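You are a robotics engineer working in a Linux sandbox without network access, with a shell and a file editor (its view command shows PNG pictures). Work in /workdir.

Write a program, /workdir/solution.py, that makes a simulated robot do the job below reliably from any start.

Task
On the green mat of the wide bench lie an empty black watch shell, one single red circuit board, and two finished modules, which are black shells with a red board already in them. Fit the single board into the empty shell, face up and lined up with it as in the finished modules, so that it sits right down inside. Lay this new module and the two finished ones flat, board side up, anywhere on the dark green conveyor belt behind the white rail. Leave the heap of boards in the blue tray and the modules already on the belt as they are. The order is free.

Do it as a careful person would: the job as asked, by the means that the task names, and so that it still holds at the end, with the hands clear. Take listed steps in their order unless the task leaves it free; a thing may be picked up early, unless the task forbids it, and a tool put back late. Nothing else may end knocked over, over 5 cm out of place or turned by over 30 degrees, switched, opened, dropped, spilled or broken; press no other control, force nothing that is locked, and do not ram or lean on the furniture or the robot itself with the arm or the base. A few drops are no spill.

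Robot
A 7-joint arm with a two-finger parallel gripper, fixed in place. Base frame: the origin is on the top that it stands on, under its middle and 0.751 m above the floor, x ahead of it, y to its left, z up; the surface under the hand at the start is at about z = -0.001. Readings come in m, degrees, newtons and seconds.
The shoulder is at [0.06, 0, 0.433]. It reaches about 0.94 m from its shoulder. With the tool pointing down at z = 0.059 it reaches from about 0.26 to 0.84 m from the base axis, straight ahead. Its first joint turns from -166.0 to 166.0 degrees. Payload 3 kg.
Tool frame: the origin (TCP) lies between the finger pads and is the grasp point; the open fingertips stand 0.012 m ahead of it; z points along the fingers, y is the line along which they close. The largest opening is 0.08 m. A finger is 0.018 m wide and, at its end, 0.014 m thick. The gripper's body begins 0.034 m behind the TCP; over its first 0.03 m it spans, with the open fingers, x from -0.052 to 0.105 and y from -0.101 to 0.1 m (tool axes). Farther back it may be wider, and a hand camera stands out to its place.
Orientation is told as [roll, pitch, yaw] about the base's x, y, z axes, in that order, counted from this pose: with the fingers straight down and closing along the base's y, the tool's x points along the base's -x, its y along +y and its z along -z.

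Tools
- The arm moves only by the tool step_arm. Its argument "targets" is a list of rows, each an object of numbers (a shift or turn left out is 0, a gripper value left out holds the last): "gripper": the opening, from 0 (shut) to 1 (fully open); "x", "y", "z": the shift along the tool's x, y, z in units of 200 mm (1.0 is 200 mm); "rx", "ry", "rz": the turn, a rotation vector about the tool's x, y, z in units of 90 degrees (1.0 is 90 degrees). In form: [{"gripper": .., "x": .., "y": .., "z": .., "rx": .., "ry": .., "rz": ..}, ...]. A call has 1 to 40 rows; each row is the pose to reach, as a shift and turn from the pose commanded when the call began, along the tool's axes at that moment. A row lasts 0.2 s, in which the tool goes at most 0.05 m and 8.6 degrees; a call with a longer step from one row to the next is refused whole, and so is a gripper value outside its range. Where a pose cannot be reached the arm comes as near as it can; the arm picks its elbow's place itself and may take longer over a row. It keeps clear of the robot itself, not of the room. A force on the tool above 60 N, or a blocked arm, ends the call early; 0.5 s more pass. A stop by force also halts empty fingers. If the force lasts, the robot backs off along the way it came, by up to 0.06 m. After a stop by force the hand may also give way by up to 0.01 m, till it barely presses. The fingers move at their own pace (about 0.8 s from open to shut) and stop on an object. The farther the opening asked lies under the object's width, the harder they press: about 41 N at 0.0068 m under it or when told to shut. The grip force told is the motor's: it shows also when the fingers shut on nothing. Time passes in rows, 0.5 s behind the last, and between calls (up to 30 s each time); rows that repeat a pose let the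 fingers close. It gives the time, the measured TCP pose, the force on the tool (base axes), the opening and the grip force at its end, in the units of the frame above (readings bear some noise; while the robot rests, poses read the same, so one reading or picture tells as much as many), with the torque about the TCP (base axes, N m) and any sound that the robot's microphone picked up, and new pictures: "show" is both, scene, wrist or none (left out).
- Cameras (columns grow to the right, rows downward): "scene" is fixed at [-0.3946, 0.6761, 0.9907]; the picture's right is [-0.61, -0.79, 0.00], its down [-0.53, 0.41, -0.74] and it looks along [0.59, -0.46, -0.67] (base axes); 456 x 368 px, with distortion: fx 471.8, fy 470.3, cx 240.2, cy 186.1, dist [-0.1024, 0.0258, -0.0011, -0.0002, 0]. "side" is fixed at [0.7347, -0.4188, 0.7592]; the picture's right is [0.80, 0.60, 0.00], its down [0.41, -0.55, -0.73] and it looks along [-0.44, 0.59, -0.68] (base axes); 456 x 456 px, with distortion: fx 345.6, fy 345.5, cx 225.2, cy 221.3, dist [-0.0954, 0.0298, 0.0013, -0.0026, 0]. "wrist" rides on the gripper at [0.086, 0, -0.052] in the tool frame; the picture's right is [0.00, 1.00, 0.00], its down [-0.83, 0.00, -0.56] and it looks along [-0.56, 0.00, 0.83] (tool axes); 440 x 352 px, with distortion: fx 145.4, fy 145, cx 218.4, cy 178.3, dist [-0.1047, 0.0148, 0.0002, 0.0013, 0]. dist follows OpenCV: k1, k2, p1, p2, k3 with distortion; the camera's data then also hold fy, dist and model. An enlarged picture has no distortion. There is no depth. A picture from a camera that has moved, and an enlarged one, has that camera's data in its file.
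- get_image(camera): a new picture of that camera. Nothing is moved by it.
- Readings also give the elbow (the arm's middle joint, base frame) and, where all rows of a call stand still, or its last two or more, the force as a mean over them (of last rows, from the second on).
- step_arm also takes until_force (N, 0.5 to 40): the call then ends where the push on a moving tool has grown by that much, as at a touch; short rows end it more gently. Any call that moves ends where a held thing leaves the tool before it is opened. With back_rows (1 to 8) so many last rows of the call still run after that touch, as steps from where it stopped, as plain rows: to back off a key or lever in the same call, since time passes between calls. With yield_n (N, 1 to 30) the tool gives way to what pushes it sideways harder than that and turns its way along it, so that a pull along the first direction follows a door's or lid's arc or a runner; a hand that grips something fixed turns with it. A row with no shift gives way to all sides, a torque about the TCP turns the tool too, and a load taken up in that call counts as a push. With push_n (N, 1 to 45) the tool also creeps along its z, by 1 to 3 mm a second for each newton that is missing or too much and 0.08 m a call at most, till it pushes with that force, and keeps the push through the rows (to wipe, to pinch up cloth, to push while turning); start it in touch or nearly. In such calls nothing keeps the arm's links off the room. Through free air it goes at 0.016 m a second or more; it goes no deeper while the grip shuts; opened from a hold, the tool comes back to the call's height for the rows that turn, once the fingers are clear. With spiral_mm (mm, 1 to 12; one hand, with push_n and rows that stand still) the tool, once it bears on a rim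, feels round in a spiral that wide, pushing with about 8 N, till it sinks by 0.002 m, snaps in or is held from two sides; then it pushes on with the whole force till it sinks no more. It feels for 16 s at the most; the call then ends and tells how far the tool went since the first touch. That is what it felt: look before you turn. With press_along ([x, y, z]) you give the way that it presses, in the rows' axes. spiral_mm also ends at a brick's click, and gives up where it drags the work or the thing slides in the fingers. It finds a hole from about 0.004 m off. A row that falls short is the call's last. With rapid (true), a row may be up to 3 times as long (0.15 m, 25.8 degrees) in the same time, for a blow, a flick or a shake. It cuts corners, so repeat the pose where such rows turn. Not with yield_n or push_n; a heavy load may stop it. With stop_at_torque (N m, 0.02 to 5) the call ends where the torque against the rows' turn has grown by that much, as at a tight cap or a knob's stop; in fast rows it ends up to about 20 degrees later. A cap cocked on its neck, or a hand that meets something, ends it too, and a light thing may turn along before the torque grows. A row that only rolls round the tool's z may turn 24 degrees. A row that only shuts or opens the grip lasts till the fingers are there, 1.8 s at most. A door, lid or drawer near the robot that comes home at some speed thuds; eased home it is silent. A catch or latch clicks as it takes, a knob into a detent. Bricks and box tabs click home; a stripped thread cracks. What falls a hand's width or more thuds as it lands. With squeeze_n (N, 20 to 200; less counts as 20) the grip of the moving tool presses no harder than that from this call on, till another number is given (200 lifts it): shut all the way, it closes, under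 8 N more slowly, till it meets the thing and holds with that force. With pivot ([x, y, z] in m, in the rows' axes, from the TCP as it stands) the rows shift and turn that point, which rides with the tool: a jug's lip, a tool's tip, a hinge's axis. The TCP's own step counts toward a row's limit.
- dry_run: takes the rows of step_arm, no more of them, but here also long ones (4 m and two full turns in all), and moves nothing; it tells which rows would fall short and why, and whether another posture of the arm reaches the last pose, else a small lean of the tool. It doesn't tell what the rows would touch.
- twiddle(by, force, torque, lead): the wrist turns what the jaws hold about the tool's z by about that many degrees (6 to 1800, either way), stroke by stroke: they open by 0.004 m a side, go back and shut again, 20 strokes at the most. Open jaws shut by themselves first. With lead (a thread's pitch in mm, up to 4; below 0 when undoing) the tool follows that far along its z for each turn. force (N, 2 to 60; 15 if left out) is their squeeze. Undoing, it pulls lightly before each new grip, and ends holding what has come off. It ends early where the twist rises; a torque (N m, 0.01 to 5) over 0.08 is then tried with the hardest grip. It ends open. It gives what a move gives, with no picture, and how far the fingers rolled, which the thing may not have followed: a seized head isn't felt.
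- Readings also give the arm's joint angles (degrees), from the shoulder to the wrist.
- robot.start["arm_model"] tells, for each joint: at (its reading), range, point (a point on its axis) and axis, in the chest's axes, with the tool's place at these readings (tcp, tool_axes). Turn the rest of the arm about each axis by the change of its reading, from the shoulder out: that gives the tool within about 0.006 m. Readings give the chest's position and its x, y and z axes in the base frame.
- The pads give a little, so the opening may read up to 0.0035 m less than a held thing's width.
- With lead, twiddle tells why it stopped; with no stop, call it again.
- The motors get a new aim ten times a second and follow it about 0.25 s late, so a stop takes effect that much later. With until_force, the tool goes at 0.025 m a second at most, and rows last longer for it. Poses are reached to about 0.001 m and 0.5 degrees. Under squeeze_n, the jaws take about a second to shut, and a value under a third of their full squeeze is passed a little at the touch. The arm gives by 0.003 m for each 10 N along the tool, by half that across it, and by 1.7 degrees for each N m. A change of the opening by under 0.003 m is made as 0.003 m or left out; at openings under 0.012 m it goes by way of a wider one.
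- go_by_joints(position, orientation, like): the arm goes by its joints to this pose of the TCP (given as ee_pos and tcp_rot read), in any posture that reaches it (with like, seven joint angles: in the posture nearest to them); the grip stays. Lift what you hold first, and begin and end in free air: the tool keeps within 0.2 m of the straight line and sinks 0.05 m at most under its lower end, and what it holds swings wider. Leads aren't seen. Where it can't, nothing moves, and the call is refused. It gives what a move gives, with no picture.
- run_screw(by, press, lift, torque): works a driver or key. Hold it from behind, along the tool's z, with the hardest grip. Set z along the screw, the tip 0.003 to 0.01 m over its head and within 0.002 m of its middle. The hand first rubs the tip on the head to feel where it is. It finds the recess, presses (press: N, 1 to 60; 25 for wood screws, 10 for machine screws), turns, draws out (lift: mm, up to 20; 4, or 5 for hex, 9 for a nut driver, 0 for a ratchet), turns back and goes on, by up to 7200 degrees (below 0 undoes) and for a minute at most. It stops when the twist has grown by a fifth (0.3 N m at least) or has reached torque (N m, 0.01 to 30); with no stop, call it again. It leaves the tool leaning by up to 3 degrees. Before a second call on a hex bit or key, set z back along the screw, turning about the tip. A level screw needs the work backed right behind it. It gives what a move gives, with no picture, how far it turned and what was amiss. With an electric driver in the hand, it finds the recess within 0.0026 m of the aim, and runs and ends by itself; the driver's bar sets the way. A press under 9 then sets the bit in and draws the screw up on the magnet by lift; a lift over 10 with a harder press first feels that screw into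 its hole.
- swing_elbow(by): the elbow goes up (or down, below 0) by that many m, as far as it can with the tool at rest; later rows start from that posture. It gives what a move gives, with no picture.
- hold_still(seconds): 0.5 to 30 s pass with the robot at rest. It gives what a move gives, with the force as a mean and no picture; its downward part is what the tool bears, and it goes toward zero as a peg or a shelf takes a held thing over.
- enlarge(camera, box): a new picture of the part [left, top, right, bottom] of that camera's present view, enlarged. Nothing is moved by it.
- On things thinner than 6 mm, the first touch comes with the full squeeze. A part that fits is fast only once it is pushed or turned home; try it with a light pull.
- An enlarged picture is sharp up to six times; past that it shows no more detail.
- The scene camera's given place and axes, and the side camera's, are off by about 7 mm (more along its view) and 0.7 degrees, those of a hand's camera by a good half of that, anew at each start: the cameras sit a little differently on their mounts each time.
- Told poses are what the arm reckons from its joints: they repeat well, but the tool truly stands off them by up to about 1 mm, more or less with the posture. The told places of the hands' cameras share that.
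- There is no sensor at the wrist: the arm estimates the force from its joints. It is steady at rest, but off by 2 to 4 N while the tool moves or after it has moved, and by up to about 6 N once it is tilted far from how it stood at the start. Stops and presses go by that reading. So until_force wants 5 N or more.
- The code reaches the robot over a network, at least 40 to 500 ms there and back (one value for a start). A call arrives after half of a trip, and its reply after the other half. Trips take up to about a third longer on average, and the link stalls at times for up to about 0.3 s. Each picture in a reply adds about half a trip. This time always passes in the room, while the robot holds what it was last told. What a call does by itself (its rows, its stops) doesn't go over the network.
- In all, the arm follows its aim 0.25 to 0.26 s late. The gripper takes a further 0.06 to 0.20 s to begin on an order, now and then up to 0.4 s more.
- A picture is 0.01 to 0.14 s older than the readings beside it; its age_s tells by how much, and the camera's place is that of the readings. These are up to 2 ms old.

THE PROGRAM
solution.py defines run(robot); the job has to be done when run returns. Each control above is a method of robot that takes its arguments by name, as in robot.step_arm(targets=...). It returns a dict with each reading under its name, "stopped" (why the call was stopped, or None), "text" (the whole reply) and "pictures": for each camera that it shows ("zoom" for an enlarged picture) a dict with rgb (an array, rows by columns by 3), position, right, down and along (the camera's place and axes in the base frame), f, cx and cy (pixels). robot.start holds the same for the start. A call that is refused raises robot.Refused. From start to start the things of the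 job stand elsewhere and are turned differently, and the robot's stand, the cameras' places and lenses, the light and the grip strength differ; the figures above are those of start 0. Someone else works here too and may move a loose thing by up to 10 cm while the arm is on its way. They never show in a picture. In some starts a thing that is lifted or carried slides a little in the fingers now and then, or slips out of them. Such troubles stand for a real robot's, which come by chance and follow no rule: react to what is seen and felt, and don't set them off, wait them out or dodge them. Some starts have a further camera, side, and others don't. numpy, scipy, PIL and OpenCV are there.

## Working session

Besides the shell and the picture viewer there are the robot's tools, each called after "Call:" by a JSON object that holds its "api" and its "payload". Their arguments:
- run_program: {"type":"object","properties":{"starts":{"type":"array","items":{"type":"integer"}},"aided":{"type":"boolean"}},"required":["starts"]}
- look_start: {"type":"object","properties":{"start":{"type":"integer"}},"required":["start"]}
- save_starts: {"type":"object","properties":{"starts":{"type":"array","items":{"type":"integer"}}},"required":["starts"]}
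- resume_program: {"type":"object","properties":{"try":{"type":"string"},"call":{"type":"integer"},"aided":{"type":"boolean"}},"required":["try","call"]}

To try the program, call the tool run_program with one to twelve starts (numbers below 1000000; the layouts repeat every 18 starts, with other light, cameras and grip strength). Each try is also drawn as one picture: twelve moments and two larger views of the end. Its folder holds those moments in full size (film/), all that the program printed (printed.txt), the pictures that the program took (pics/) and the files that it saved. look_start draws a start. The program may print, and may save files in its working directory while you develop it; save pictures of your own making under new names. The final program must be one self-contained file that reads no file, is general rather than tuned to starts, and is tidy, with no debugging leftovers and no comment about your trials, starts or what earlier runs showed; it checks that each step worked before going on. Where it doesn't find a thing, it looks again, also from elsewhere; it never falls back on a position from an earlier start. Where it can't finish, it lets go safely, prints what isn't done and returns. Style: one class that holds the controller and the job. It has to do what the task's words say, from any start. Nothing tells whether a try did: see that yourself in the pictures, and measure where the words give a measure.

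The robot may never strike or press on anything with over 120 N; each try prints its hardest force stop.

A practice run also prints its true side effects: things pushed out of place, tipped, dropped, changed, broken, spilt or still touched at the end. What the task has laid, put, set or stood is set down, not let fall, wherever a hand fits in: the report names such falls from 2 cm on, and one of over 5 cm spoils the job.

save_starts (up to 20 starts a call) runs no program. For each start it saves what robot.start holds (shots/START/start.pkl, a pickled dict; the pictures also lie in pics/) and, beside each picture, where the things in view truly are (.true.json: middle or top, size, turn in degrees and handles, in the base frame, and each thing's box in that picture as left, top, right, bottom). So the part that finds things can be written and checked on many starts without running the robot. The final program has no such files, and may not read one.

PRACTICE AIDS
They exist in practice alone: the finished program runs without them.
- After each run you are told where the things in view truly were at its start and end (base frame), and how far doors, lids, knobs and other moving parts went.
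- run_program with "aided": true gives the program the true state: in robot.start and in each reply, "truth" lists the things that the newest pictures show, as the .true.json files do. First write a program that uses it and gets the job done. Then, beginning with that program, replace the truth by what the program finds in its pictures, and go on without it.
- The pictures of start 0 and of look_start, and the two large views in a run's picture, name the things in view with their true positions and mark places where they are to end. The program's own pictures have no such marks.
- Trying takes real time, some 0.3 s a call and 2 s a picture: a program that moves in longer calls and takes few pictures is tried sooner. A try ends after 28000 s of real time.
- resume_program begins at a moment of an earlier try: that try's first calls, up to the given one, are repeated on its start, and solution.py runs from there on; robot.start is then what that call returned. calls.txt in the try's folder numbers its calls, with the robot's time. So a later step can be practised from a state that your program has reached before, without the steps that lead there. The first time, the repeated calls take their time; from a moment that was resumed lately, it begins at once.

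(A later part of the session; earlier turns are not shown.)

View /workdir/v/scene0.png

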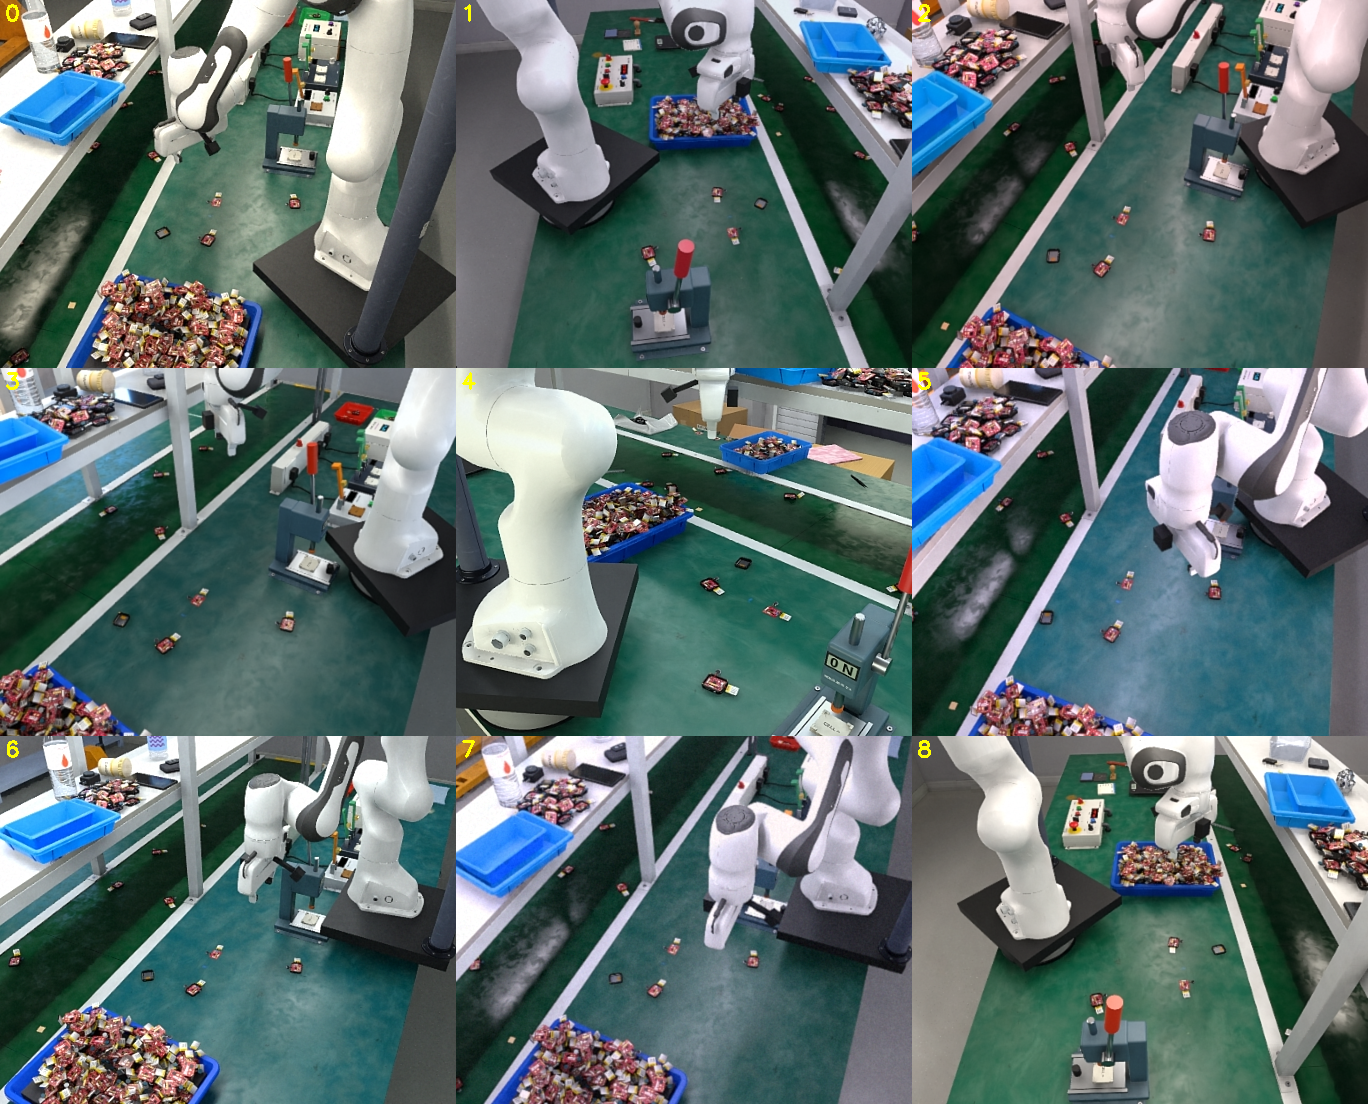

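View /workdir/v/wrist0.png

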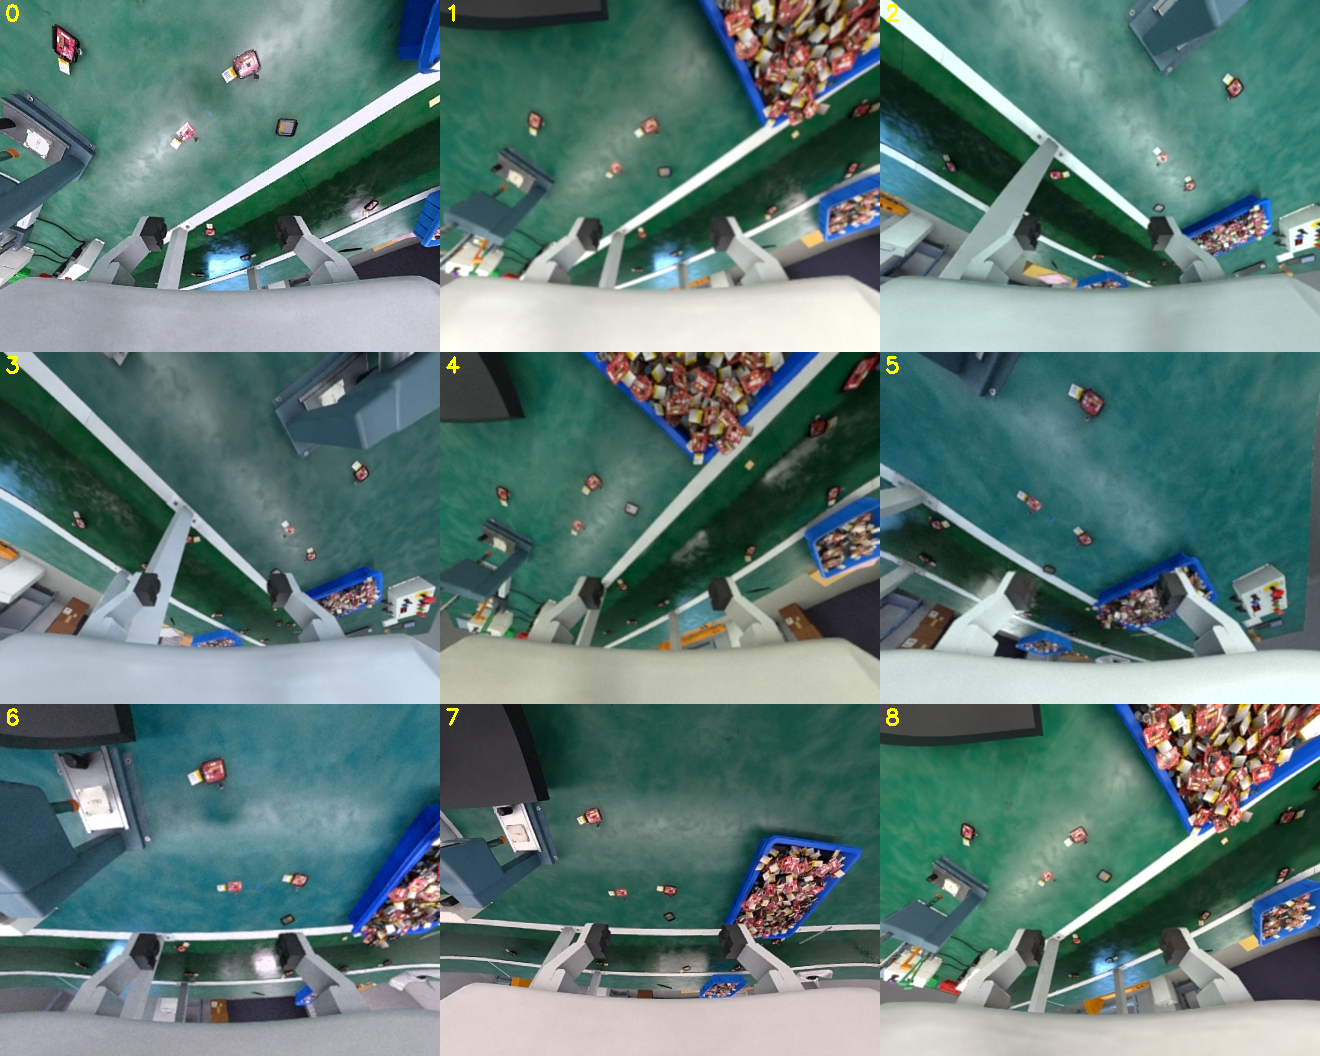

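View /workdir/v/side0.png

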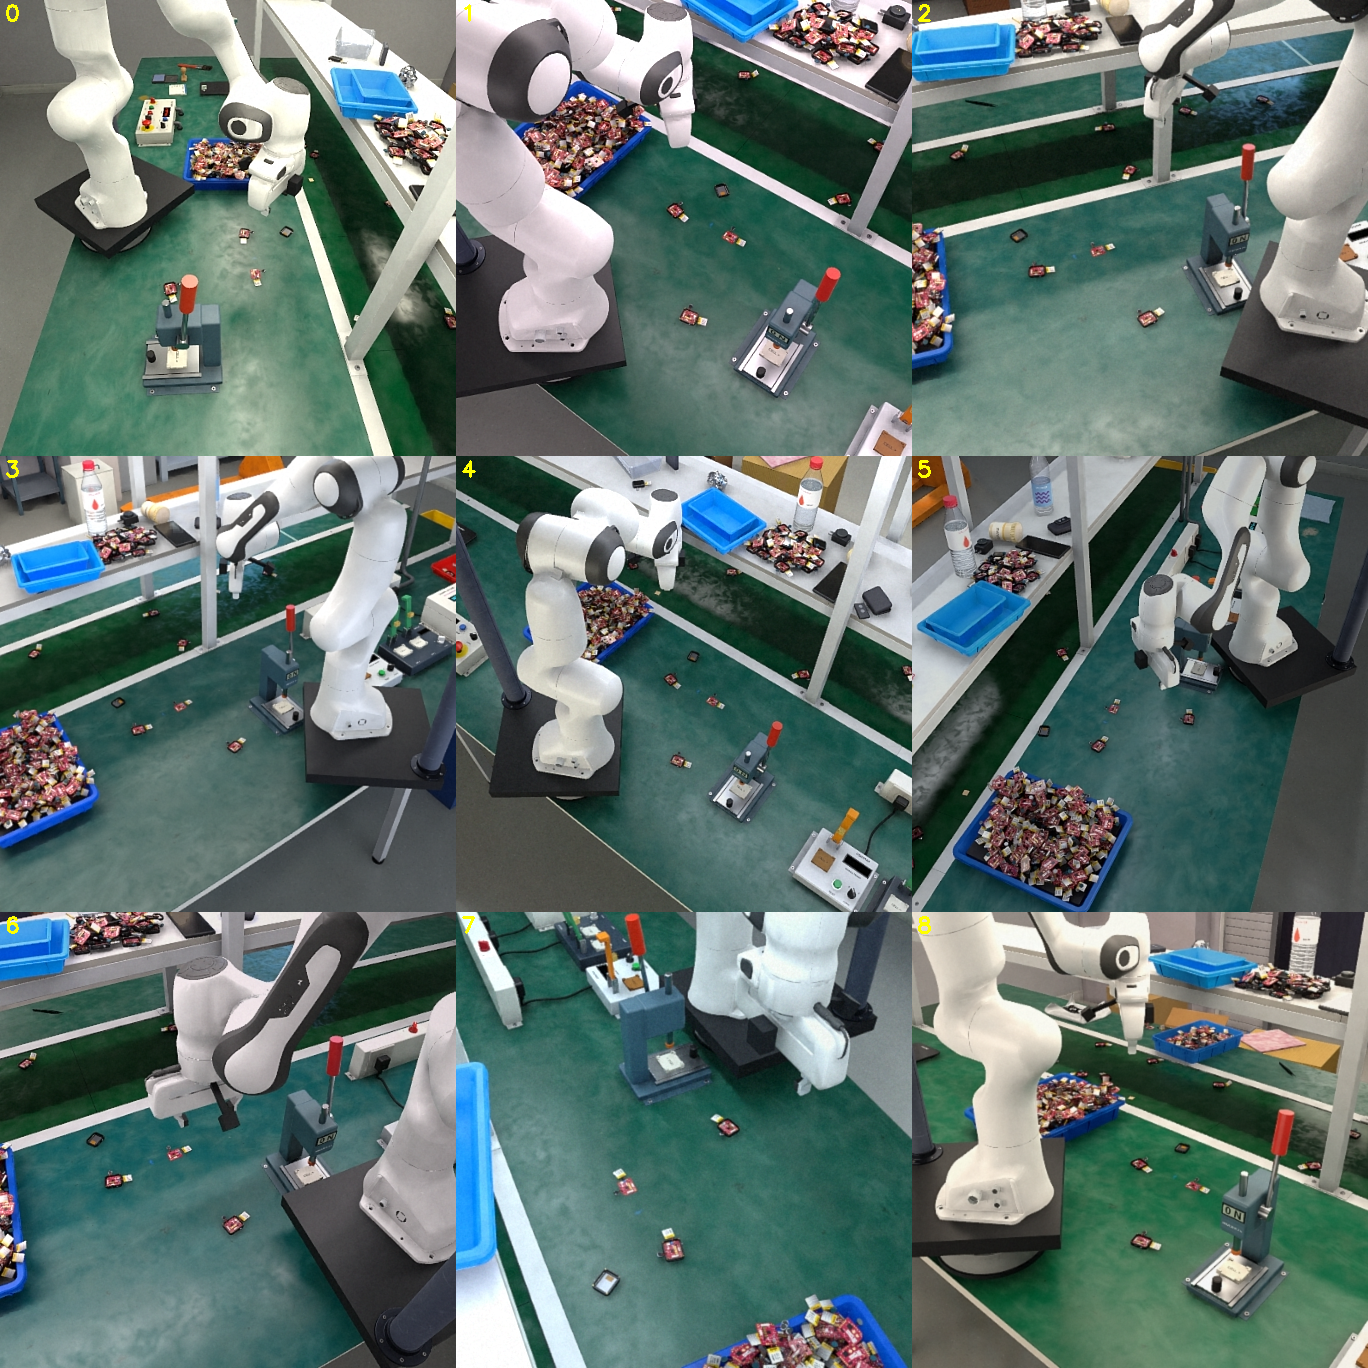

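```bash
cd /workdir; cat > base.py <<'E'
import numpy as np, cv2, pickle
from scipy.spatial.transform import Rotation as Rot
R0=np.diag([-1.,1.,-1.])
def rot_of(rpy): return Rot.from_euler('xyz',rpy,degrees=True).as_matrix()@R0
def down(yaw,pitch=0): return Rot.from_euler('z',yaw,degrees=True).as_matrix()@Rot.from_euler('y',pitch,degrees=True).as_matrix()@R0
class B:
    def __init__(s,robot):
        s.r=robot; s.last=robot.start
        s.p=np.array(s.last['ee_pos']); s.R=rot_of(s.last['tcp_rot']); s.g=1.0; s.n=0
    def rows(s,p,R,step=0.04,ang=8.0,n=None):
        d=s.R.T@(np.array(p)-s.p); rv=Rot.from_matrix(s.R.T@R).as_rotvec(degrees=True)
        n=n or max(1,int(np.ceil(max(np.linalg.norm(d)/step,np.linalg.norm(rv)/ang))))
        out=[]
        for i in range(1,n+1):
            a=d*i/n/0.2; b=rv*i/n/90
            out.append(dict(x=a[0],y=a[1],z=a[2],rx=b[0],ry=b[1],rz=b[2],gripper=s.g))
        return [{k:float(v) for k,v in o.items()} for o in out]
    def move(s,p,R=None,step=0.04,hold=0,**kw):
        R=s.R if R is None else R
        rows=s.rows(p,R,step); rows+=[rows[-1]]*hold
        s.last=s.r.step_arm(targets=rows,**kw)
        s.p=np.array(p,float); s.R=R
        print('move',np.round(p,4),'->',s.last['ee_pos'],s.last['tcp_rot'],s.last['wrist_force'],s.last['opening'],s.last['stopped'],s.last['joint angles'])
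        if s.last['stopped']:
            print(s.last['text'])
            s.p=np.array(s.last['ee_pos']); s.R=rot_of(s.last['tcp_rot'])
        return s.last
    def grip(s,w,n=4,**kw):
        s.g=w/0.08
        s.last=s.r.step_arm(targets=[dict(gripper=s.g)]*n,**kw)
        print('grip',w,s.last['opening'],s.last['finger_force'],s.last['ee_pos'],s.last['wrist_force'])
        return s.last
    def save(s,name,rep):
        pickle.dump(rep,open(f'{name}.pkl','wb'))
    def zoom(s,cam,P,half,name):
        c=s.r.get_image(camera=cam); pic=c['pictures'][cam]
        u,v=proj(pic,np.array(P))
        H,W=pic['rgb'].shape[:2]
        u=np.clip(u,half,W-half); v=np.clip(v,half,H-half)
        z=s.r.enlarge(camera=cam,box=[int(u-half),int(v-half),int(u+half),int(v+half)])
        s.save(name,dict(full=c,zoom=z))
        return z
def proj(pic,P):
    d=P-pic['position']; x=d@pic['right']/(d@pic['along']); y=d@pic['down']/(d@pic['along'])
    k1,k2,p1,p2,k3=pic.get('dist',[0]*5); r2=x*x+y*y; k=1+k1*r2+k2*r2*r2+k3*r2**3
    xd=x*k+2*p1*x*y+p2*(r2+2*x*x); yd=y*k+p1*(r2+2*y*y)+2*p2*x*y
    return pic['f']*xd+pic['cx'],pic.get('fy',pic['f'])*yd+pic['cy']
E
cat > exp1.py <<'E'
def run(robot):
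    b=B(robot)
    T=robot.start['truth']
    print(T)
    things=T['things'] if isinstance(T,dict) else T
    def get(name,k=0): return [t for t in things if t['name']==name][k]
    for nm,key in [('wet-glued red circuit board','board'),('black watch shell','shell'),('wet-glued watch module','mod')]:
        t=get(nm); c=np.array(t['centre'])
        for j,(yaw,pitch,dist) in enumerate([(0,34,0.10),(40,0,0.11),(-50,0,0.11)]):
            R=down(yaw,pitch)
            al=R@np.array([-0.56,0,0.83])
            cam=c-al*dist
            p=cam-R@np.array([0.086,0,-0.052])
            p[2]=max(p[2],0.04)
            b.move([p[0],p[1],0.1],R)
            b.move(p,R,hold=2)
            z=b.zoom('wrist',c,55,f'{key}{j}')
            print(z['text'],z['pictures']['zoom']['rgb'].shape)
            b.move([p[0],p[1],0.1],R)
E
cat base.py exp1.py > solution.py
```

```text
(no output)
```

Call:
{"api": "run_program", "payload": {"starts": [0], "aided": true}}

```text
start 0: the program ran to its end; ended at 45 s after 45 calls; force stops 0; side effects: none; picture: runs/002_start0/film.png
truly, at the start (base frame, m): wet-glued red circuit board middle [0.467, 0.102, 0.003], turned -50.0 degrees; work shell top [0.442, 0.3, 0.003], turned 87.0 degrees; black watch shell middle [0.442, 0.3, 0.004], turned 87.0 degrees; green conveyor belt middle [0.723, 0.4, -0.04], turned -50.0 degrees; wet-glued watch module middle [0.343, 0.215, 0.004], turned -64.0 degrees; cured watch module middle [0.303, -0.071, 0.004], turned -38.0 degrees; wet-glued red circuit board middle [0.355, 0.206, 0.006], turned -64.0 degrees; black watch module middle [0.629, 0.294, 0.409], turned -57.0 degrees; fitted red circuit board middle [0.642, 0.288, 0.41], turned -57.0 degrees; fitted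 red circuit board middle [0.666, 0.226, 0.407], turned -62.0 degrees; black watch module middle [0.613, 0.328, 0.406], turned 31.0 degrees; black watch module middle [0.666, 0.242, 0.406], turned -62.0 degrees; red circuit board middle [0.61, 0.338, 0.428], turned 153.0 degrees; fitted red circuit board middle [0.619, 0.34, 0.416], turned 31.0 degrees; black watch module middle [0.656, 0.314, 0.413], turned -55.0 degrees; red circuit board middle [0.644, 0.288, 0.433], turned 100.0 degrees
truly, at the end (base frame, m): wet-glued red circuit board middle [0.467, 0.102, 0.003], turned -50.0 degrees; work shell top [0.442, 0.3, 0.003], turned 87.0 degrees; black watch shell middle [0.442, 0.3, 0.004], turned 87.0 degrees; green conveyor belt middle [0.723, 0.4, -0.04], turned -50.0 degrees; wet-glued watch module middle [0.343, 0.215, 0.004], turned -64.0 degrees; cured watch module middle [0.303, -0.071, 0.004], turned -38.0 degrees; wet-glued red circuit board middle [0.355, 0.206, 0.006], turned -64.0 degrees; heaped red circuit board middle [0.177, 0.355, 0.084], turned 7.0 degrees; heaped red circuit board middle [0.205, 0.397, 0.074], turned 53.0 degrees; heaped red circuit board middle [0.24, 0.422, 0.07], turned -107.0 degrees; heaped red circuit board middle [0.166, 0.365, 0.088], turned 112.0 degrees; heaped red circuit board middle [0.211, 0.41, 0.066], turned 49.0 degrees; heaped red circuit board middle [0.208, 0.4, 0.062], turned 108.0 degrees; heaped red circuit board middle [0.116, 0.308, 0.066], turned -68.0 degrees; heaped red circuit board middle [0.153, 0.362, 0.069], turned -136.0 degrees; heaped red circuit board middle [0.315, 0.471, 0.068], turned -10.0 degrees
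truly, parts that move: ram of the press slides from 0 (shut) to 41 (open) mm: 0 at the start, 0 to 0 on the way, 0 at the end; slide table of the press slides from 0 (shut) to 75 (open) mm: 0 at the start, 0 to 0 on the way, 0 at the end; press lever turns from 0 (shut) to 88 (open) degrees: -0 at the start, -0 to -0 on the way, -0 at the end
es: [[1.0, 0.0, 0.0], [0.0, 1.0, 0.0], [0.0, 0.0, 1.0]]
stops so far: 3
stopped in row 5: the arm was blocked; the commanded pose is now the measured one
move [0.4607 0.3157 0.0433] -> [0.4604, 0.3157, 0.0434] [-0.1, 0.1, 40.0] [0.4, -0.6, 0.0] 0.0799 None [37.0, 41.9, 0.8, 127.8, -3.6, 10.5, 1.1]
3.08 times; it has an f, cx and cy of its own (351, 440, 3)
move [0.4607 0.3157 0.1   ] -> [0.4604, 0.3158, 0.1002] [-0.1, 0.1, 39.9] [-1.5, 0.5, -0.6] 0.0799 None [36.3, 32.6, 1.5, 131.8, -3.4, 15.8, 0.9]
move [0.4577 0.2813 0.1   ] -> [0.4574, 0.281, 0.1002] [0.0, 0.1, -50.2] [-1.0, -0.4, 0.5] 0.0799 None [51.8, 31.8, -12.2, 135.2, 26.1, 15.0, 66.1]
move [0.4577 0.2813 0.0433] -> [0.457, 0.2812, 0.0431] [0.0, 0.1, -49.9] [-1.0, 0.4, 0.4] 0.0799 None [47.0, 41.1, -6.8, 130.8, 29.0, 9.5, 63.2]
3.08 times; it has an f, cx and cy of its own (351, 440, 3)
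move [0.4577 0.2813 0.1   ] -> [0.4574, 0.2813, 0.1006] [0.0, 0.1, -49.9] [-0.7, -0.6, -1.9] 0.0799 None [51.8, 31.7, -12.3, 135.3, 26.2, 15.0, 65.9]
move [0.3852 0.215  0.1   ] -> [0.3849, 0.2159, 0.1001] [0.1, 33.9, 0.2] [-0.9, 1.1, 0.3] 0.0799 None [25.4, 30.2, 2.8, 133.3, 18.6, 48.6, 11.6]
move [0.3852 0.215  0.04  ] -> [0.3848, 0.2148, 0.04] [0.0, 33.9, 0.0] [-0.9, -0.1, 2.5] 0.0799 None [26.1, 40.0, 2.4, 129.2, 20.5, 43.1, 9.4]
3.08 times; it has an f, cx and cy of its own (351, 440, 3)
move [0.3852 0.215  0.1   ] -> [0.3848, 0.2147, 0.1002] [0.0, 33.8, -0.1] [0.0, 0.0, -0.2] 0.0799 None [26.2, 30.1, 1.9, 133.4, 19.3, 48.5, 11.3]
move [0.3617 0.2307 0.1   ] -> [0.3613, 0.2317, 0.1001] [-0.1, 0.2, 40.1] [0.4, -0.7, -0.4] 0.0799 None [38.4, 23.6, -0.3, 155.2, 2.1, 1.4, -4.1]
move [0.3617 0.2307 0.0433] -> [0.3611, 0.2307, 0.0433] [0.1, 0.0, 39.9] [-0.8, 0.4, 0.4] 0.0799 None [37.3, 35.8, 0.5, 150.5, 2.0, -6.3, -4.2]
3.07 times; it has an f, cx and cy of its own (351, 440, 3)
move [0.3617 0.2307 0.1   ] -> [0.3609, 0.2312, 0.0999] [0.1, -0.1, 39.9] [-1.3, 0.4, -1.0] 0.0799 None [37.9, 23.6, 0.1, 155.4, 2.0, 0.9, -4.0]
move [0.3587 0.1963 0.1   ] -> [0.3584, 0.1969, 0.1005] [-0.1, 0.1, -50.2] [-0.2, -0.1, 0.8] 0.0799 None [44.2, 23.3, -1.4, 156.1, 41.7, 1.0, 51.5]
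move [0.3587 0.1963 0.0433] -> [0.3587, 0.1968, 0.0437] [-0.1, 0.1, -50.0] [-1.0, 0.2, -0.3] 0.0799 None [31.8, 36.3, 10.0, 150.5, 43.0, -8.5, 47.2]
3.07 times; it has an f, cx and cy of its own (351, 440, 3)
move [0.3587 0.1963 0.1   ] -> [0.3588, 0.196, 0.1002] [-0.1, 0.1, -50.1] [-1.2, 1.1, 0.3] 0.0799 None [44.4, 23.4, -1.5, 156.0, 42.8, 1.1, 50.3]
```

```bash
cd /workdir; ls runs/002_start0 runs/002_start0/*/; cut -c1-250 runs/002_start0/printed.txt | head -90
```

```text
runs/002_start0:
board0.pkl
board1.pkl
board2.pkl
calls.txt
film
film.png
mod0.pkl
mod1.pkl
mod2.pkl
pics
printed.txt
shell0.pkl
shell1.pkl
shell2.pkl
solution.py

runs/002_start0/film/:
00_0s.png
01_6s.png
02_6s.png
03_12s.png
04_18s.png
05_24s.png
06_24s.png
07_30s.png
08_37s.png
09_43s.png
10_43s.png
11_45s.png

runs/002_start0/pics/:
000_scene.json
000_scene.png
000_side.json
000_side.png
000_wrist.json
000_wrist.png
003_wrist.json
003_wrist.png
004_zoom.json
004_zoom.png
009_wrist.json
009_wrist.png
010_zoom.json
010_zoom.png
015_wrist.json
015_wrist.png
016_zoom.json
016_zoom.png
021_wrist.json
021_wrist.png
022_zoom.json
022_zoom.png
026_wrist.json
026_wrist.png
027_zoom.json
027_zoom.png
032_wrist.json
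032_wrist.png
033_zoom.json
033_zoom.png
038_wrist.json
038_wrist.png
039_zoom.json
039_zoom.png
044_wrist.json
044_wrist.png
045_zoom.json
045_zoom.png
050_wrist.json
050_wrist.png
051_zoom.json
051_zoom.png
[{'name': 'wet-glued red circuit board', 'centre': [0.467, 0.102, 0.003], 'size': [0.058, 0.041, 0.01], 'yaw': -50.0, 'tilt': 2, 'foot_top_z': [-0.003, 0.01]}, {'name': 'work shell', 'top': [0.442, 0.3, 0.003], 'size': [0.034, 0.028], 'yaw': 87.0}, {
move [0.5092 0.102  0.1   ] -> [0.5091, 0.102, 0.1] [0.0, 34.2, -0.1] [-0.3, 0.4, 0.2] 0.0799 None [12.4, 38.2, -1.6, 115.9, 8.2, 59.9, 4.6]
move [0.5092 0.102  0.04  ] -> [0.509, 0.102, 0.0403] [0.0, 34.1, -0.1] [0.4, 0.6, 1.5] 0.0799 None [12.1, 46.7, -1.1, 112.2, 8.6, 55.0, 4.1]
3.08 times; it has an f, cx and cy of its own (351, 440, 3)
move [0.5092 0.102  0.1   ] -> [0.5085, 0.1022, 0.1007] [0.0, 34.0, -0.1] [0.5, 1.1, -0.3] 0.0799 None [12.2, 38.0, -1.4, 116.3, 8.0, 59.5, 4.7]
move [0.4857 0.1177 0.1   ] -> [0.4864, 0.1174, 0.1002] [0.1, -0.1, 40.2] [-0.6, -0.5, -0.2] 0.0799 None [12.0, 27.4, 2.1, 144.5, -6.0, 8.0, -20.4]
move [0.4857 0.1177 0.0423] -> [0.4853, 0.1175, 0.0423] [0.2, -0.1, 40.1] [-0.2, -0.6, 1.9] 0.0799 None [13.4, 38.1, 0.6, 140.2, -6.6, 1.7, -19.7]
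3.08 times; it has an f, cx and cy of its own (351, 440, 3)
move [0.4857 0.1177 0.1   ] -> [0.4852, 0.1176, 0.1003] [0.1, -0.1, 40.1] [-1.3, -0.5, -0.9] 0.0799 None [11.8, 27.3, 2.3, 144.7, -6.3, 8.0, -20.0]
move [0.4827 0.0833 0.1   ] -> [0.4831, 0.0833, 0.1006] [0.0, -0.1, -50.2] [-1.5, 1.0, -0.3] 0.0799 None [25.5, 27.4, -8.7, 145.3, 27.8, 8.5, 40.4]
move [0.4827 0.0833 0.0423] -> [0.4827, 0.0831, 0.0425] [0.0, -0.1, -50.0] [0.0, 0.1, 0.1] 0.0799 None [18.7, 38.0, -1.5, 140.5, 30.4, 1.7, 37.1]
3.08 times; it has an f, cx and cy of its own (351, 440, 3)
move [0.4827 0.0833 0.1   ] -> [0.4827, 0.0841, 0.1003] [0.1, -0.1, -50.0] [0.2, 1.2, -1.4] 0.0799 None [25.7, 27.4, -8.8, 145.3, 28.1, 8.5, 40.1]
move [0.4842 0.3    0.1   ] -> [0.482, 0.2428, 0.0991] [-3.8, 25.2, -14.7] [-0.4, 0.1, 1.3] 0.0799 stopped in row 8: the arm was blocked; the commanded pose is now the measured one [26.5, 36.1, 0.1, 120.1, 18.2, 47.3, 25.2]
time: 16.9
ee_pos: [0.482, 0.2428, 0.0991]
tcp_rot: [-3.8, 25.2, -14.7]
wrist_force: [-0.4, 0.1, 1.3]
moment: [0.09, -0.14, 0.0]
opening: 0.0799
finger_force: 0.2
joint angles: [26.5, 36.1, 0.1, 120.1, 18.2, 47.3, 25.2]
elbow: [0.286, 0.1129, 0.64]
joints allow a turn about the tool's z of: [120.0, -280.0]
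the wrist leant on something, up to 72 N
chest position: [-0.0, 0.0001, 0.4329]
chest axes: [[1.0, 0.0, 0.0], [0.0, 1.0, 0.0], [0.0, 0.0, 1.0]]
stops so far: 1
stopped in row 8: the arm was blocked; the commanded pose is now the measured one
move [0.4842 0.3    0.04  ] -> [0.4848, 0.2995, 0.0404] [0.4, 33.9, 0.0] [-1.0, -0.1, 1.2] 0.0799 None [26.1, 51.5, 4.4, 102.2, 15.5, 57.3, 17.9]
3.07 times; it has an f, cx and cy of its own (351, 440, 3)
move [0.4842 0.3    0.1   ] -> [0.4836, 0.2982, 0.0581] [0.4, 33.9, 0.0] [0.1, 0.0, 0.5] 0.0799 stopped in row 2: the arm was blocked; the commanded pose is now the measured one [25.9, 48.8, 4.5, 104.0, 15.5, 58.1, 18.1]
time: 19.8
ee_pos: [0.4836, 0.2982, 0.0581]
tcp_rot: [0.4, 33.9, 0.0]
wrist_force: [0.1, 0.0, 0.5]
moment: [0.15, -0.17, 0.04]
opening: 0.0799
finger_force: 0.0
joint angles: [25.9, 48.8, 4.5, 104.0, 15.5, 58.1, 18.1]
elbow: [0.32, 0.133, 0.579]
joints allow a turn about the tool's z of: [120.0, -270.0]
the forearm leant on something, up to 89 N
chest position: [-0.0, 0.0001, 0.4329]
chest axes: [[1.0, 0.0, 0.0], [0.0, 1.0, 0.0], [0.0, 0.0, 1.0]]
stops so far: 2
stopped in row 2: the arm was blocked; the commanded pose is now the measured one
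move [0.4607 0.3157 0.1   ] -> [0.474, 0.3052, 0.074] [3.6, 20.2, 17.5] [-0.9, -1.1, -1.0] 0.0799 stopped in row 5: the arm was blocked; the commanded pose is now the measured one [29.3, 41.0, 4.8, 116.0, 8.7, 41.9, 9.2]
time: 21.2
ee_pos: [0.474, 0.3052, 0.074]
tcp_rot: [3.6, 20.2, 17.5]
wrist_force: [-0.9, -1.1, -1.0]
moment: [0.18, -0.11, -0.18]
opening: 0.0799
finger_force: 0.0
joint angles: [29.3, 41.0, 4.8, 116.0, 8.7, 41.9, 9.2]
elbow: [0.292, 0.138, 0.6169]
joints allow a turn about the tool's z of: [140.0, -260.0]
the wrist leant on something, up to 57 N
chest position: [-0.0, 0.0001, 0.4329]
chest axes: [[1.0, 0.0, 0.0], [0.0, 1.0, 0.0], [0.0, 0.0, 1.0]]
stops so far: 3
stopped in row 5: the arm was blocked; the commanded pose is now the measured one
move [0.4607 0.3157 0.0433] -> [0.4604, 0.3157, 0.0434] [-0.1, 0.1, 40.0] [0.4, -0.6, 0.0] 0.0799 None [37.0, 41.9, 0.8, 127.8, -3.6, 10.5, 1.1]
3.08 times; it has an f, cx and cy of its own (351, 440, 3)
move [0.4607 0.3157 0.1   ] -> [0.4604, 0.3158, 0.1002] [-0.1, 0.1, 39.9] [-1.5, 0.5, -0.6] 0.0799 None [36.3, 32.6, 1.5, 131.8, -3.4, 15.8, 0.9]
move [0.4577 0.2813 0.1   ] -> [0.4574, 0.281, 0.1002] [0.0, 0.1, -50.2] [-1.0, -0.4, 0.5] 0.0799 None [51.8, 31.8, -12.2, 135.2, 26.1, 15.0, 66.1]
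move [0.4577 0.2813 0.0433] -> [0.457, 0.2812, 0.0431] [0.0, 0.1, -49.9] [-1.0, 0.4, 0.4] 0.0799 None [47.0, 41.1, -6.8, 130.8, 29.0, 9.5, 63.2]
3.08 times; it has an f, cx and cy of its own (351, 440, 3)
move [0.4577 0.2813 0.1   ] -> [0.4574, 0.2813, 0.1006] [0.0, 0.1, -49.9] [-0.7, -0.6, -1.9] 0.0799 None [51.8, 31.7, -12.3, 135.3, 26.2, 15.0, 65.9]
move [0.3852 0.215  0.1   ] -> [0.3849, 0.2159, 0.1001] [0.1, 33.9, 0.2] [-0.9, 1.1, 0.3] 0.0799 None [25.4, 30.2, 2.8, 133.3, 18.6, 48.6, 11.6]
move [0.3852 0.215  0.04  ] -> [0.3848, 0.2148, 0.04] [0.0, 33.9, 0.0] [-0.9, -0.1, 2.5] 0.0799 None [26.1, 40.0, 2.4, 129.2, 20.5, 43.1, 9.4]
3.08 times; it has an f, cx and cy of its own (351, 440, 3)
move [0.3852 0.215  0.1   ] -> [0.3848, 0.2147, 0.1002] [0.0, 33.8, -0.1] [0.0, 0.0, -0.2] 0.0799 None [26.2, 30.1, 1.9, 133.4, 19.3, 48.5, 11.3]
move [0.3617 0.2307 0.1   ] -> [0.3613, 0.2317, 0.1001] [-0.1, 0.2, 40.1] [0.4, -0.7, -0.4] 0.0799 None [38.4, 23.6, -0.3, 155.2, 2.1, 1.4, -4.1]
move [0.3617 0.2307 0.0433] -> [0.3611, 0.2307, 0.0433] [0.1, 0.0, 39.9] [-0.8, 0.4, 0.4] 0.0799 None [37.3, 35.8, 0.5, 150.5, 2.0, -6.3, -4.2]
3.07 times; it has an f, cx and cy of its own (351, 440, 3)
move [0.3617 0.2307 0.1   ] -> [0.3609, 0.2312, 0.0999] [0.1, -0.1, 39.9] [-1.3, 0.4, -1.0] 0.0799 None [37.9, 23.6, 0.1, 155.4, 2.0, 0.9, -4.0]
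move [0.3587 0.1963 0.1   ] -> [0.3584, 0.1969, 0.1005] [-0.1, 0.1, -50.2] [-0.2, -0.1, 0.8] 0.0799 None [44.2, 23.3, -1.4, 156.1, 41.7, 1.0, 51.5]
move [0.3587 0.1963 0.0433] -> [0.3587, 0.1968, 0.0437] [-0.1, 0.1, -50.0] [-1.0, 0.2, -0.3] 0.0799 None [31.8, 36.3, 10.0, 150.5, 43.0, -8.5, 47.2]
3.07 times; it has an f, cx and cy of its own (351, 440, 3)
move [0.3587 0.1963 0.1   ] -> [0.3588, 0.196, 0.1002] [-0.1, 0.1, -50.1] [-1.2, 1.1, 0.3] 0.0799 None [44.4, 23.4, -1.5, 156.0, 42.8, 1.1, 50.3]
```

View /workdir/runs/002_start0/film.png

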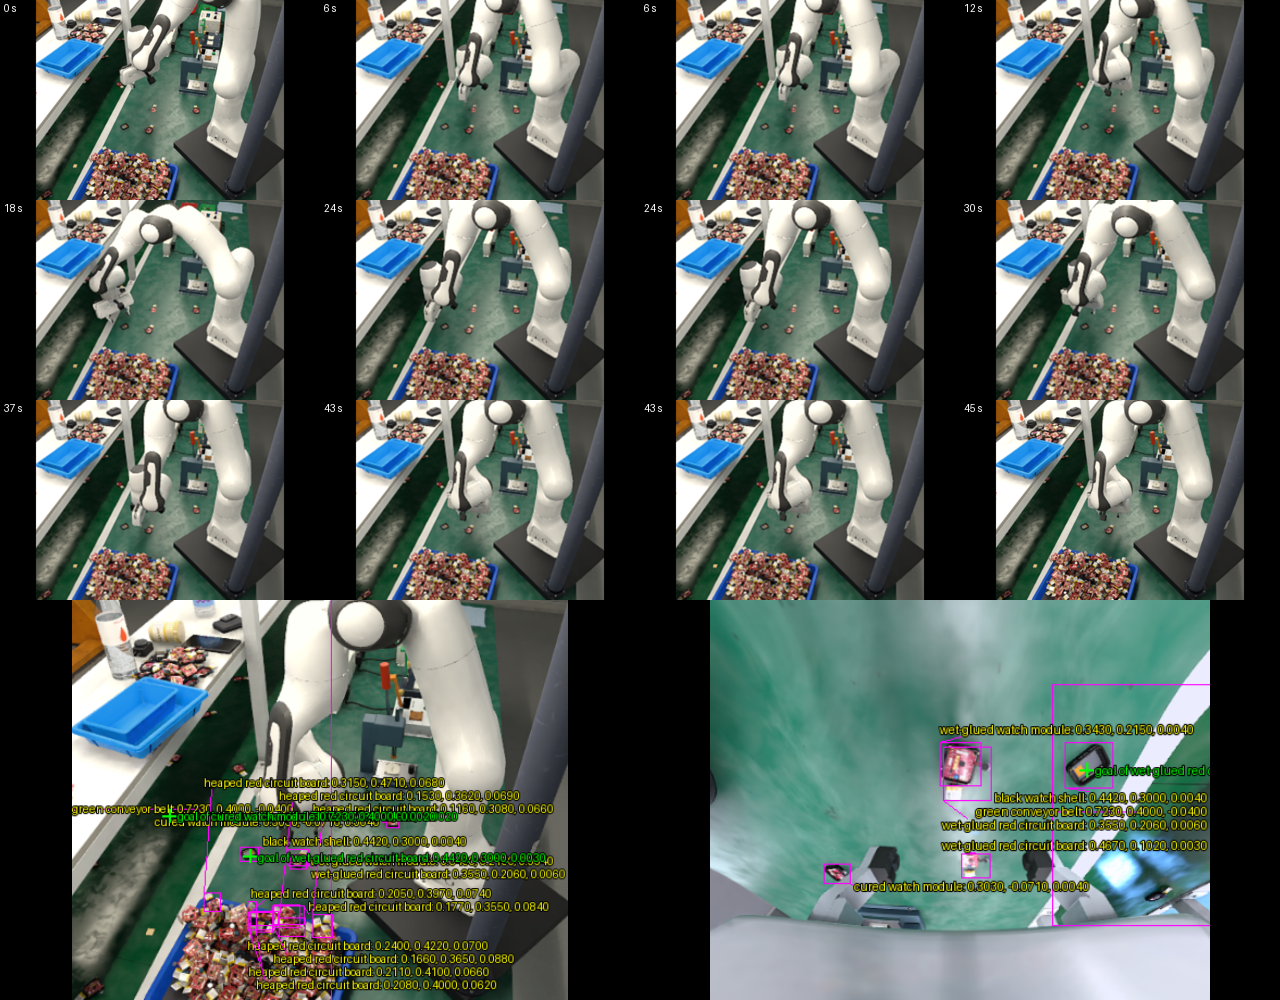

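```bash
cd /workdir; python3 -c "
import pickle,numpy as np,cv2
rows=[]
for k in ['board','shell','mod']:
    r=[]
    for j in range(3):
        d=pickle.load(open(f'runs/002_start0/{k}{j}.pkl','rb'))
        z=d['zoom']['pictures']['zoom']
        print({a:b for a,b in z.items() if a!='rgb'})
        r.append(z['rgb'][:,:,::-1])
    rows.append(np.hstack(r))
cv2.imwrite('v/a.png',np.vstack(rows))
print(d['full']['text']); print(d['full'].keys()); print(d['zoom'].keys())
"
```

```text
{'position': array([0.4656, 0.1026, 0.1322]), 'right': array([1.2e-03, 1.0e+00, 7.0e-04]), 'down': array([ 1.    , -0.0012,  0.0022]), 'along': array([ 2.2e-03,  7.0e-04, -1.0e+00]), 'f': 447.3, 'cx': 224.8, 'cy': 173.1, 'age_s': 0.03}
{'position': array([0.4181, 0.0612, 0.0938]), 'right': array([-0.6442,  0.7649,  0.0037]), 'down': array([0.6329, 0.5303, 0.5642]), 'along': array([ 0.4295,  0.3658, -0.8257]), 'f': 447.3, 'cx': 224.8, 'cy': 169.7, 'age_s': 0.024}
{'position': array([0.4266, 0.1508, 0.0942]), 'right': array([0.766 , 0.6428, 0.0009]), 'down': array([ 0.5311, -0.6337,  0.5625]), 'along': array([ 0.3621, -0.4304, -0.8268]), 'f': 447.3, 'cx': 224.8, 'cy': 173.1, 'age_s': 0.042}
{'position': array([0.441 , 0.2998, 0.1326]), 'right': array([0.0049, 1.    , 0.0073]), 'down': array([ 1.    , -0.0051,  0.0049]), 'along': array([ 0.0049,  0.0073, -1.    ]), 'f': 446.9, 'cx': 224.8, 'cy': 176.4, 'age_s': 0.019}
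{'position': array([0.3928, 0.2603, 0.095 ]), 'right': array([-0.6416,  0.767 , -0.0011]), 'down': array([0.6344, 0.5316, 0.5612]), 'along': array([ 0.431 ,  0.3594, -0.8276]), 'f': 447.3, 'cx': 224.8, 'cy': 173.1, 'age_s': 0.042}
{'position': array([0.4011, 0.3487, 0.095 ]), 'right': array([7.651e-01, 6.440e-01, 4.000e-04]), 'down': array([ 0.5334, -0.634 ,  0.5599]), 'along': array([ 0.3608, -0.4282, -0.8285]), 'f': 447.3, 'cx': 221.6, 'cy': 169.7, 'age_s': 0.027}
{'position': array([0.3408, 0.2153, 0.1317]), 'right': array([0.001 , 1.    , 0.0014]), 'down': array([ 1.    , -0.001 ,  0.0058]), 'along': array([ 0.0058,  0.0014, -1.    ]), 'f': 447.3, 'cx': 224.8, 'cy': 173.1, 'age_s': 0.028}
{'position': array([0.2935, 0.175 , 0.0949]), 'right': array([-0.6412,  0.7674,  0.002 ]), 'down': array([0.6349, 0.5291, 0.5629]), 'along': array([ 0.4309,  0.3622, -0.8265]), 'f': 446.9, 'cx': 228.2, 'cy': 169.8, 'age_s': 0.041}
{'position': array([0.303 , 0.2646, 0.0957]), 'right': array([ 0.7662,  0.6426, -0.0011]), 'down': array([ 0.5326, -0.6343,  0.5603]), 'along': array([ 0.3593, -0.43  , -0.8283]), 'f': 446.9, 'cx': 228.2, 'cy': 169.8, 'age_s': 0.05}
taken
dict_keys(['stopped', 'text', 'taken', 'truth', 'pictures'])
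dict_keys(['stopped', 'text', '3.07 times; it has an f, cx and cy of its own', 'truth', 'pictures'])
```

View /workdir/v/a.png

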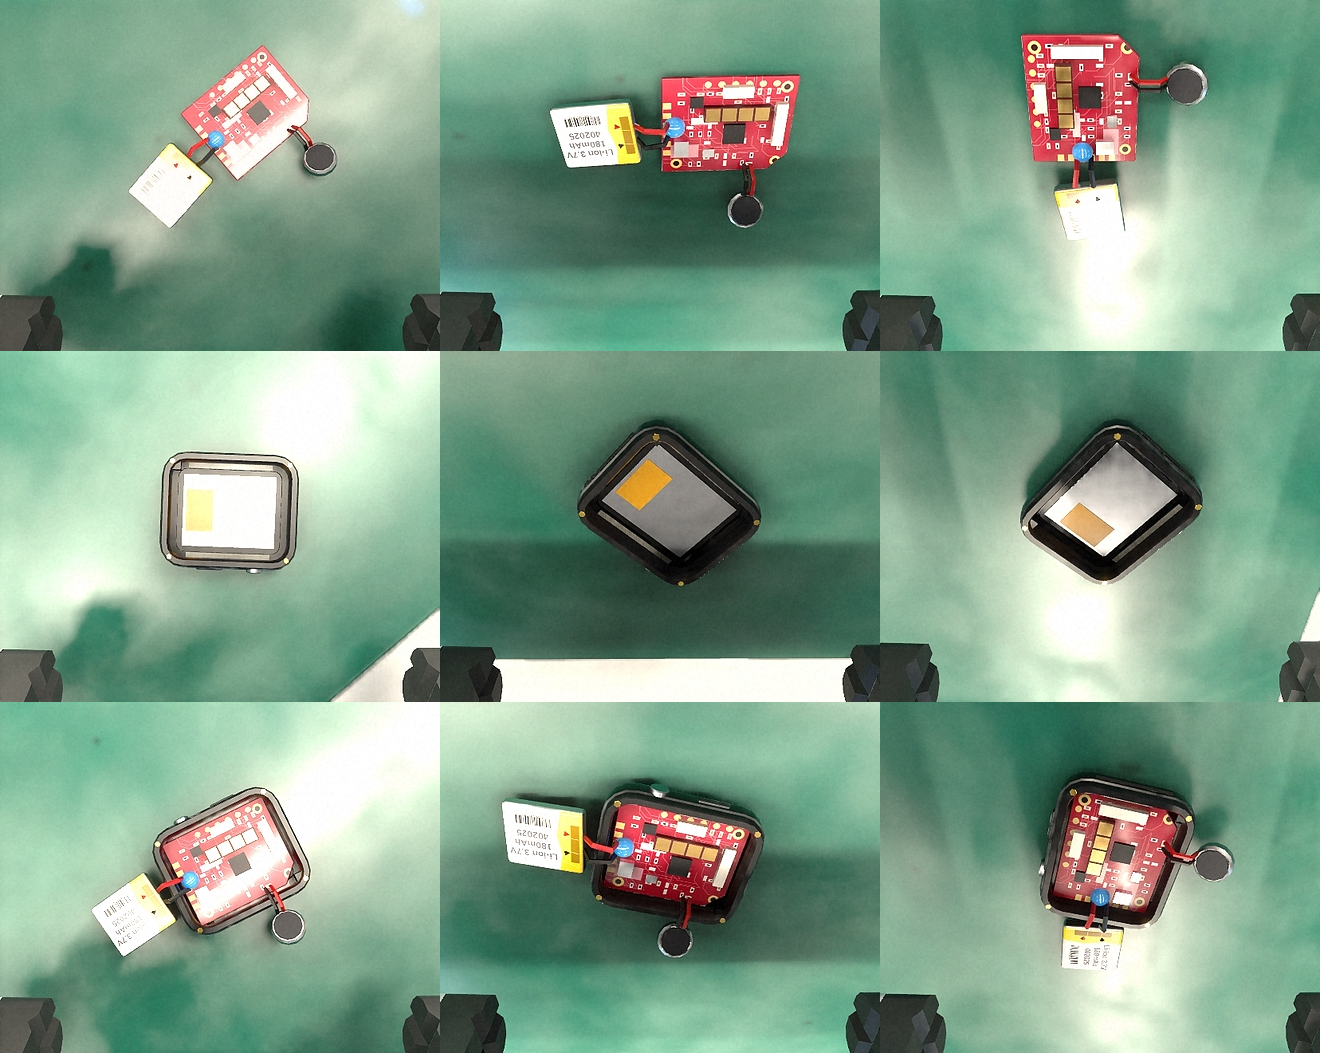

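Call:
{"api": "save_starts", "payload": {"starts": [18,19,20,21,22,23,24,25,26,27,28,29,30,31,32,33,34,35,36,37]}}

```text
shots/18: start.pkl, pics/000_scene.true.json, pics/000_wrist.true.json, pics/000_side.true.json
shots/19: start.pkl, pics/000_scene.true.json, pics/000_wrist.true.json, pics/000_side.true.json
shots/20: start.pkl, pics/000_scene.true.json, pics/000_wrist.true.json, pics/000_side.true.json
shots/21: start.pkl, pics/000_scene.true.json, pics/000_wrist.true.json, pics/000_side.true.json
shots/22: start.pkl, pics/000_scene.true.json, pics/000_wrist.true.json, pics/000_side.true.json
shots/23: start.pkl, pics/000_scene.true.json, pics/000_wrist.true.json, pics/000_side.true.json
shots/24: start.pkl, pics/000_scene.true.json, pics/000_wrist.true.json, pics/000_side.true.json
shots/25: start.pkl, pics/000_scene.true.json, pics/000_wrist.true.json, pics/000_side.true.json
shots/26: start.pkl, pics/000_scene.true.json, pics/000_wrist.true.json, pics/000_side.true.json
shots/27: start.pkl, pics/000_scene.true.json, pics/000_wrist.true.json, pics/000_side.true.json
shots/28: start.pkl, pics/000_scene.true.json, pics/000_wrist.true.json, pics/000_side.true.json
shots/29: start.pkl, pics/000_scene.true.json, pics/000_wrist.true.json, pics/000_side.true.json
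shots/30: start.pkl, pics/000_scene.true.json, pics/000_wrist.true.json, pics/000_side.true.json
shots/31: start.pkl, pics/000_scene.true.json, pics/000_wrist.true.json, pics/000_side.true.json
shots/32: start.pkl, pics/000_scene.true.json, pics/000_wrist.true.json, pics/000_side.true.json
shots/33: start.pkl, pics/000_scene.true.json, pics/000_wrist.true.json, pics/000_side.true.json
shots/34: start.pkl, pics/000_scene.true.json, pics/000_wrist.true.json, pics/000_side.true.json
shots/35: start.pkl, pics/000_scene.true.json, pics/000_wrist.true.json, pics/000_side.true.json
shots/36: start.pkl, pics/000_scene.true.json, pics/000_wrist.true.json, pics/000_side.true.json
shots/37: start.pkl, pics/000_scene.true.json, pics/000_wrist.true.json, pics/000_side.true.json
```

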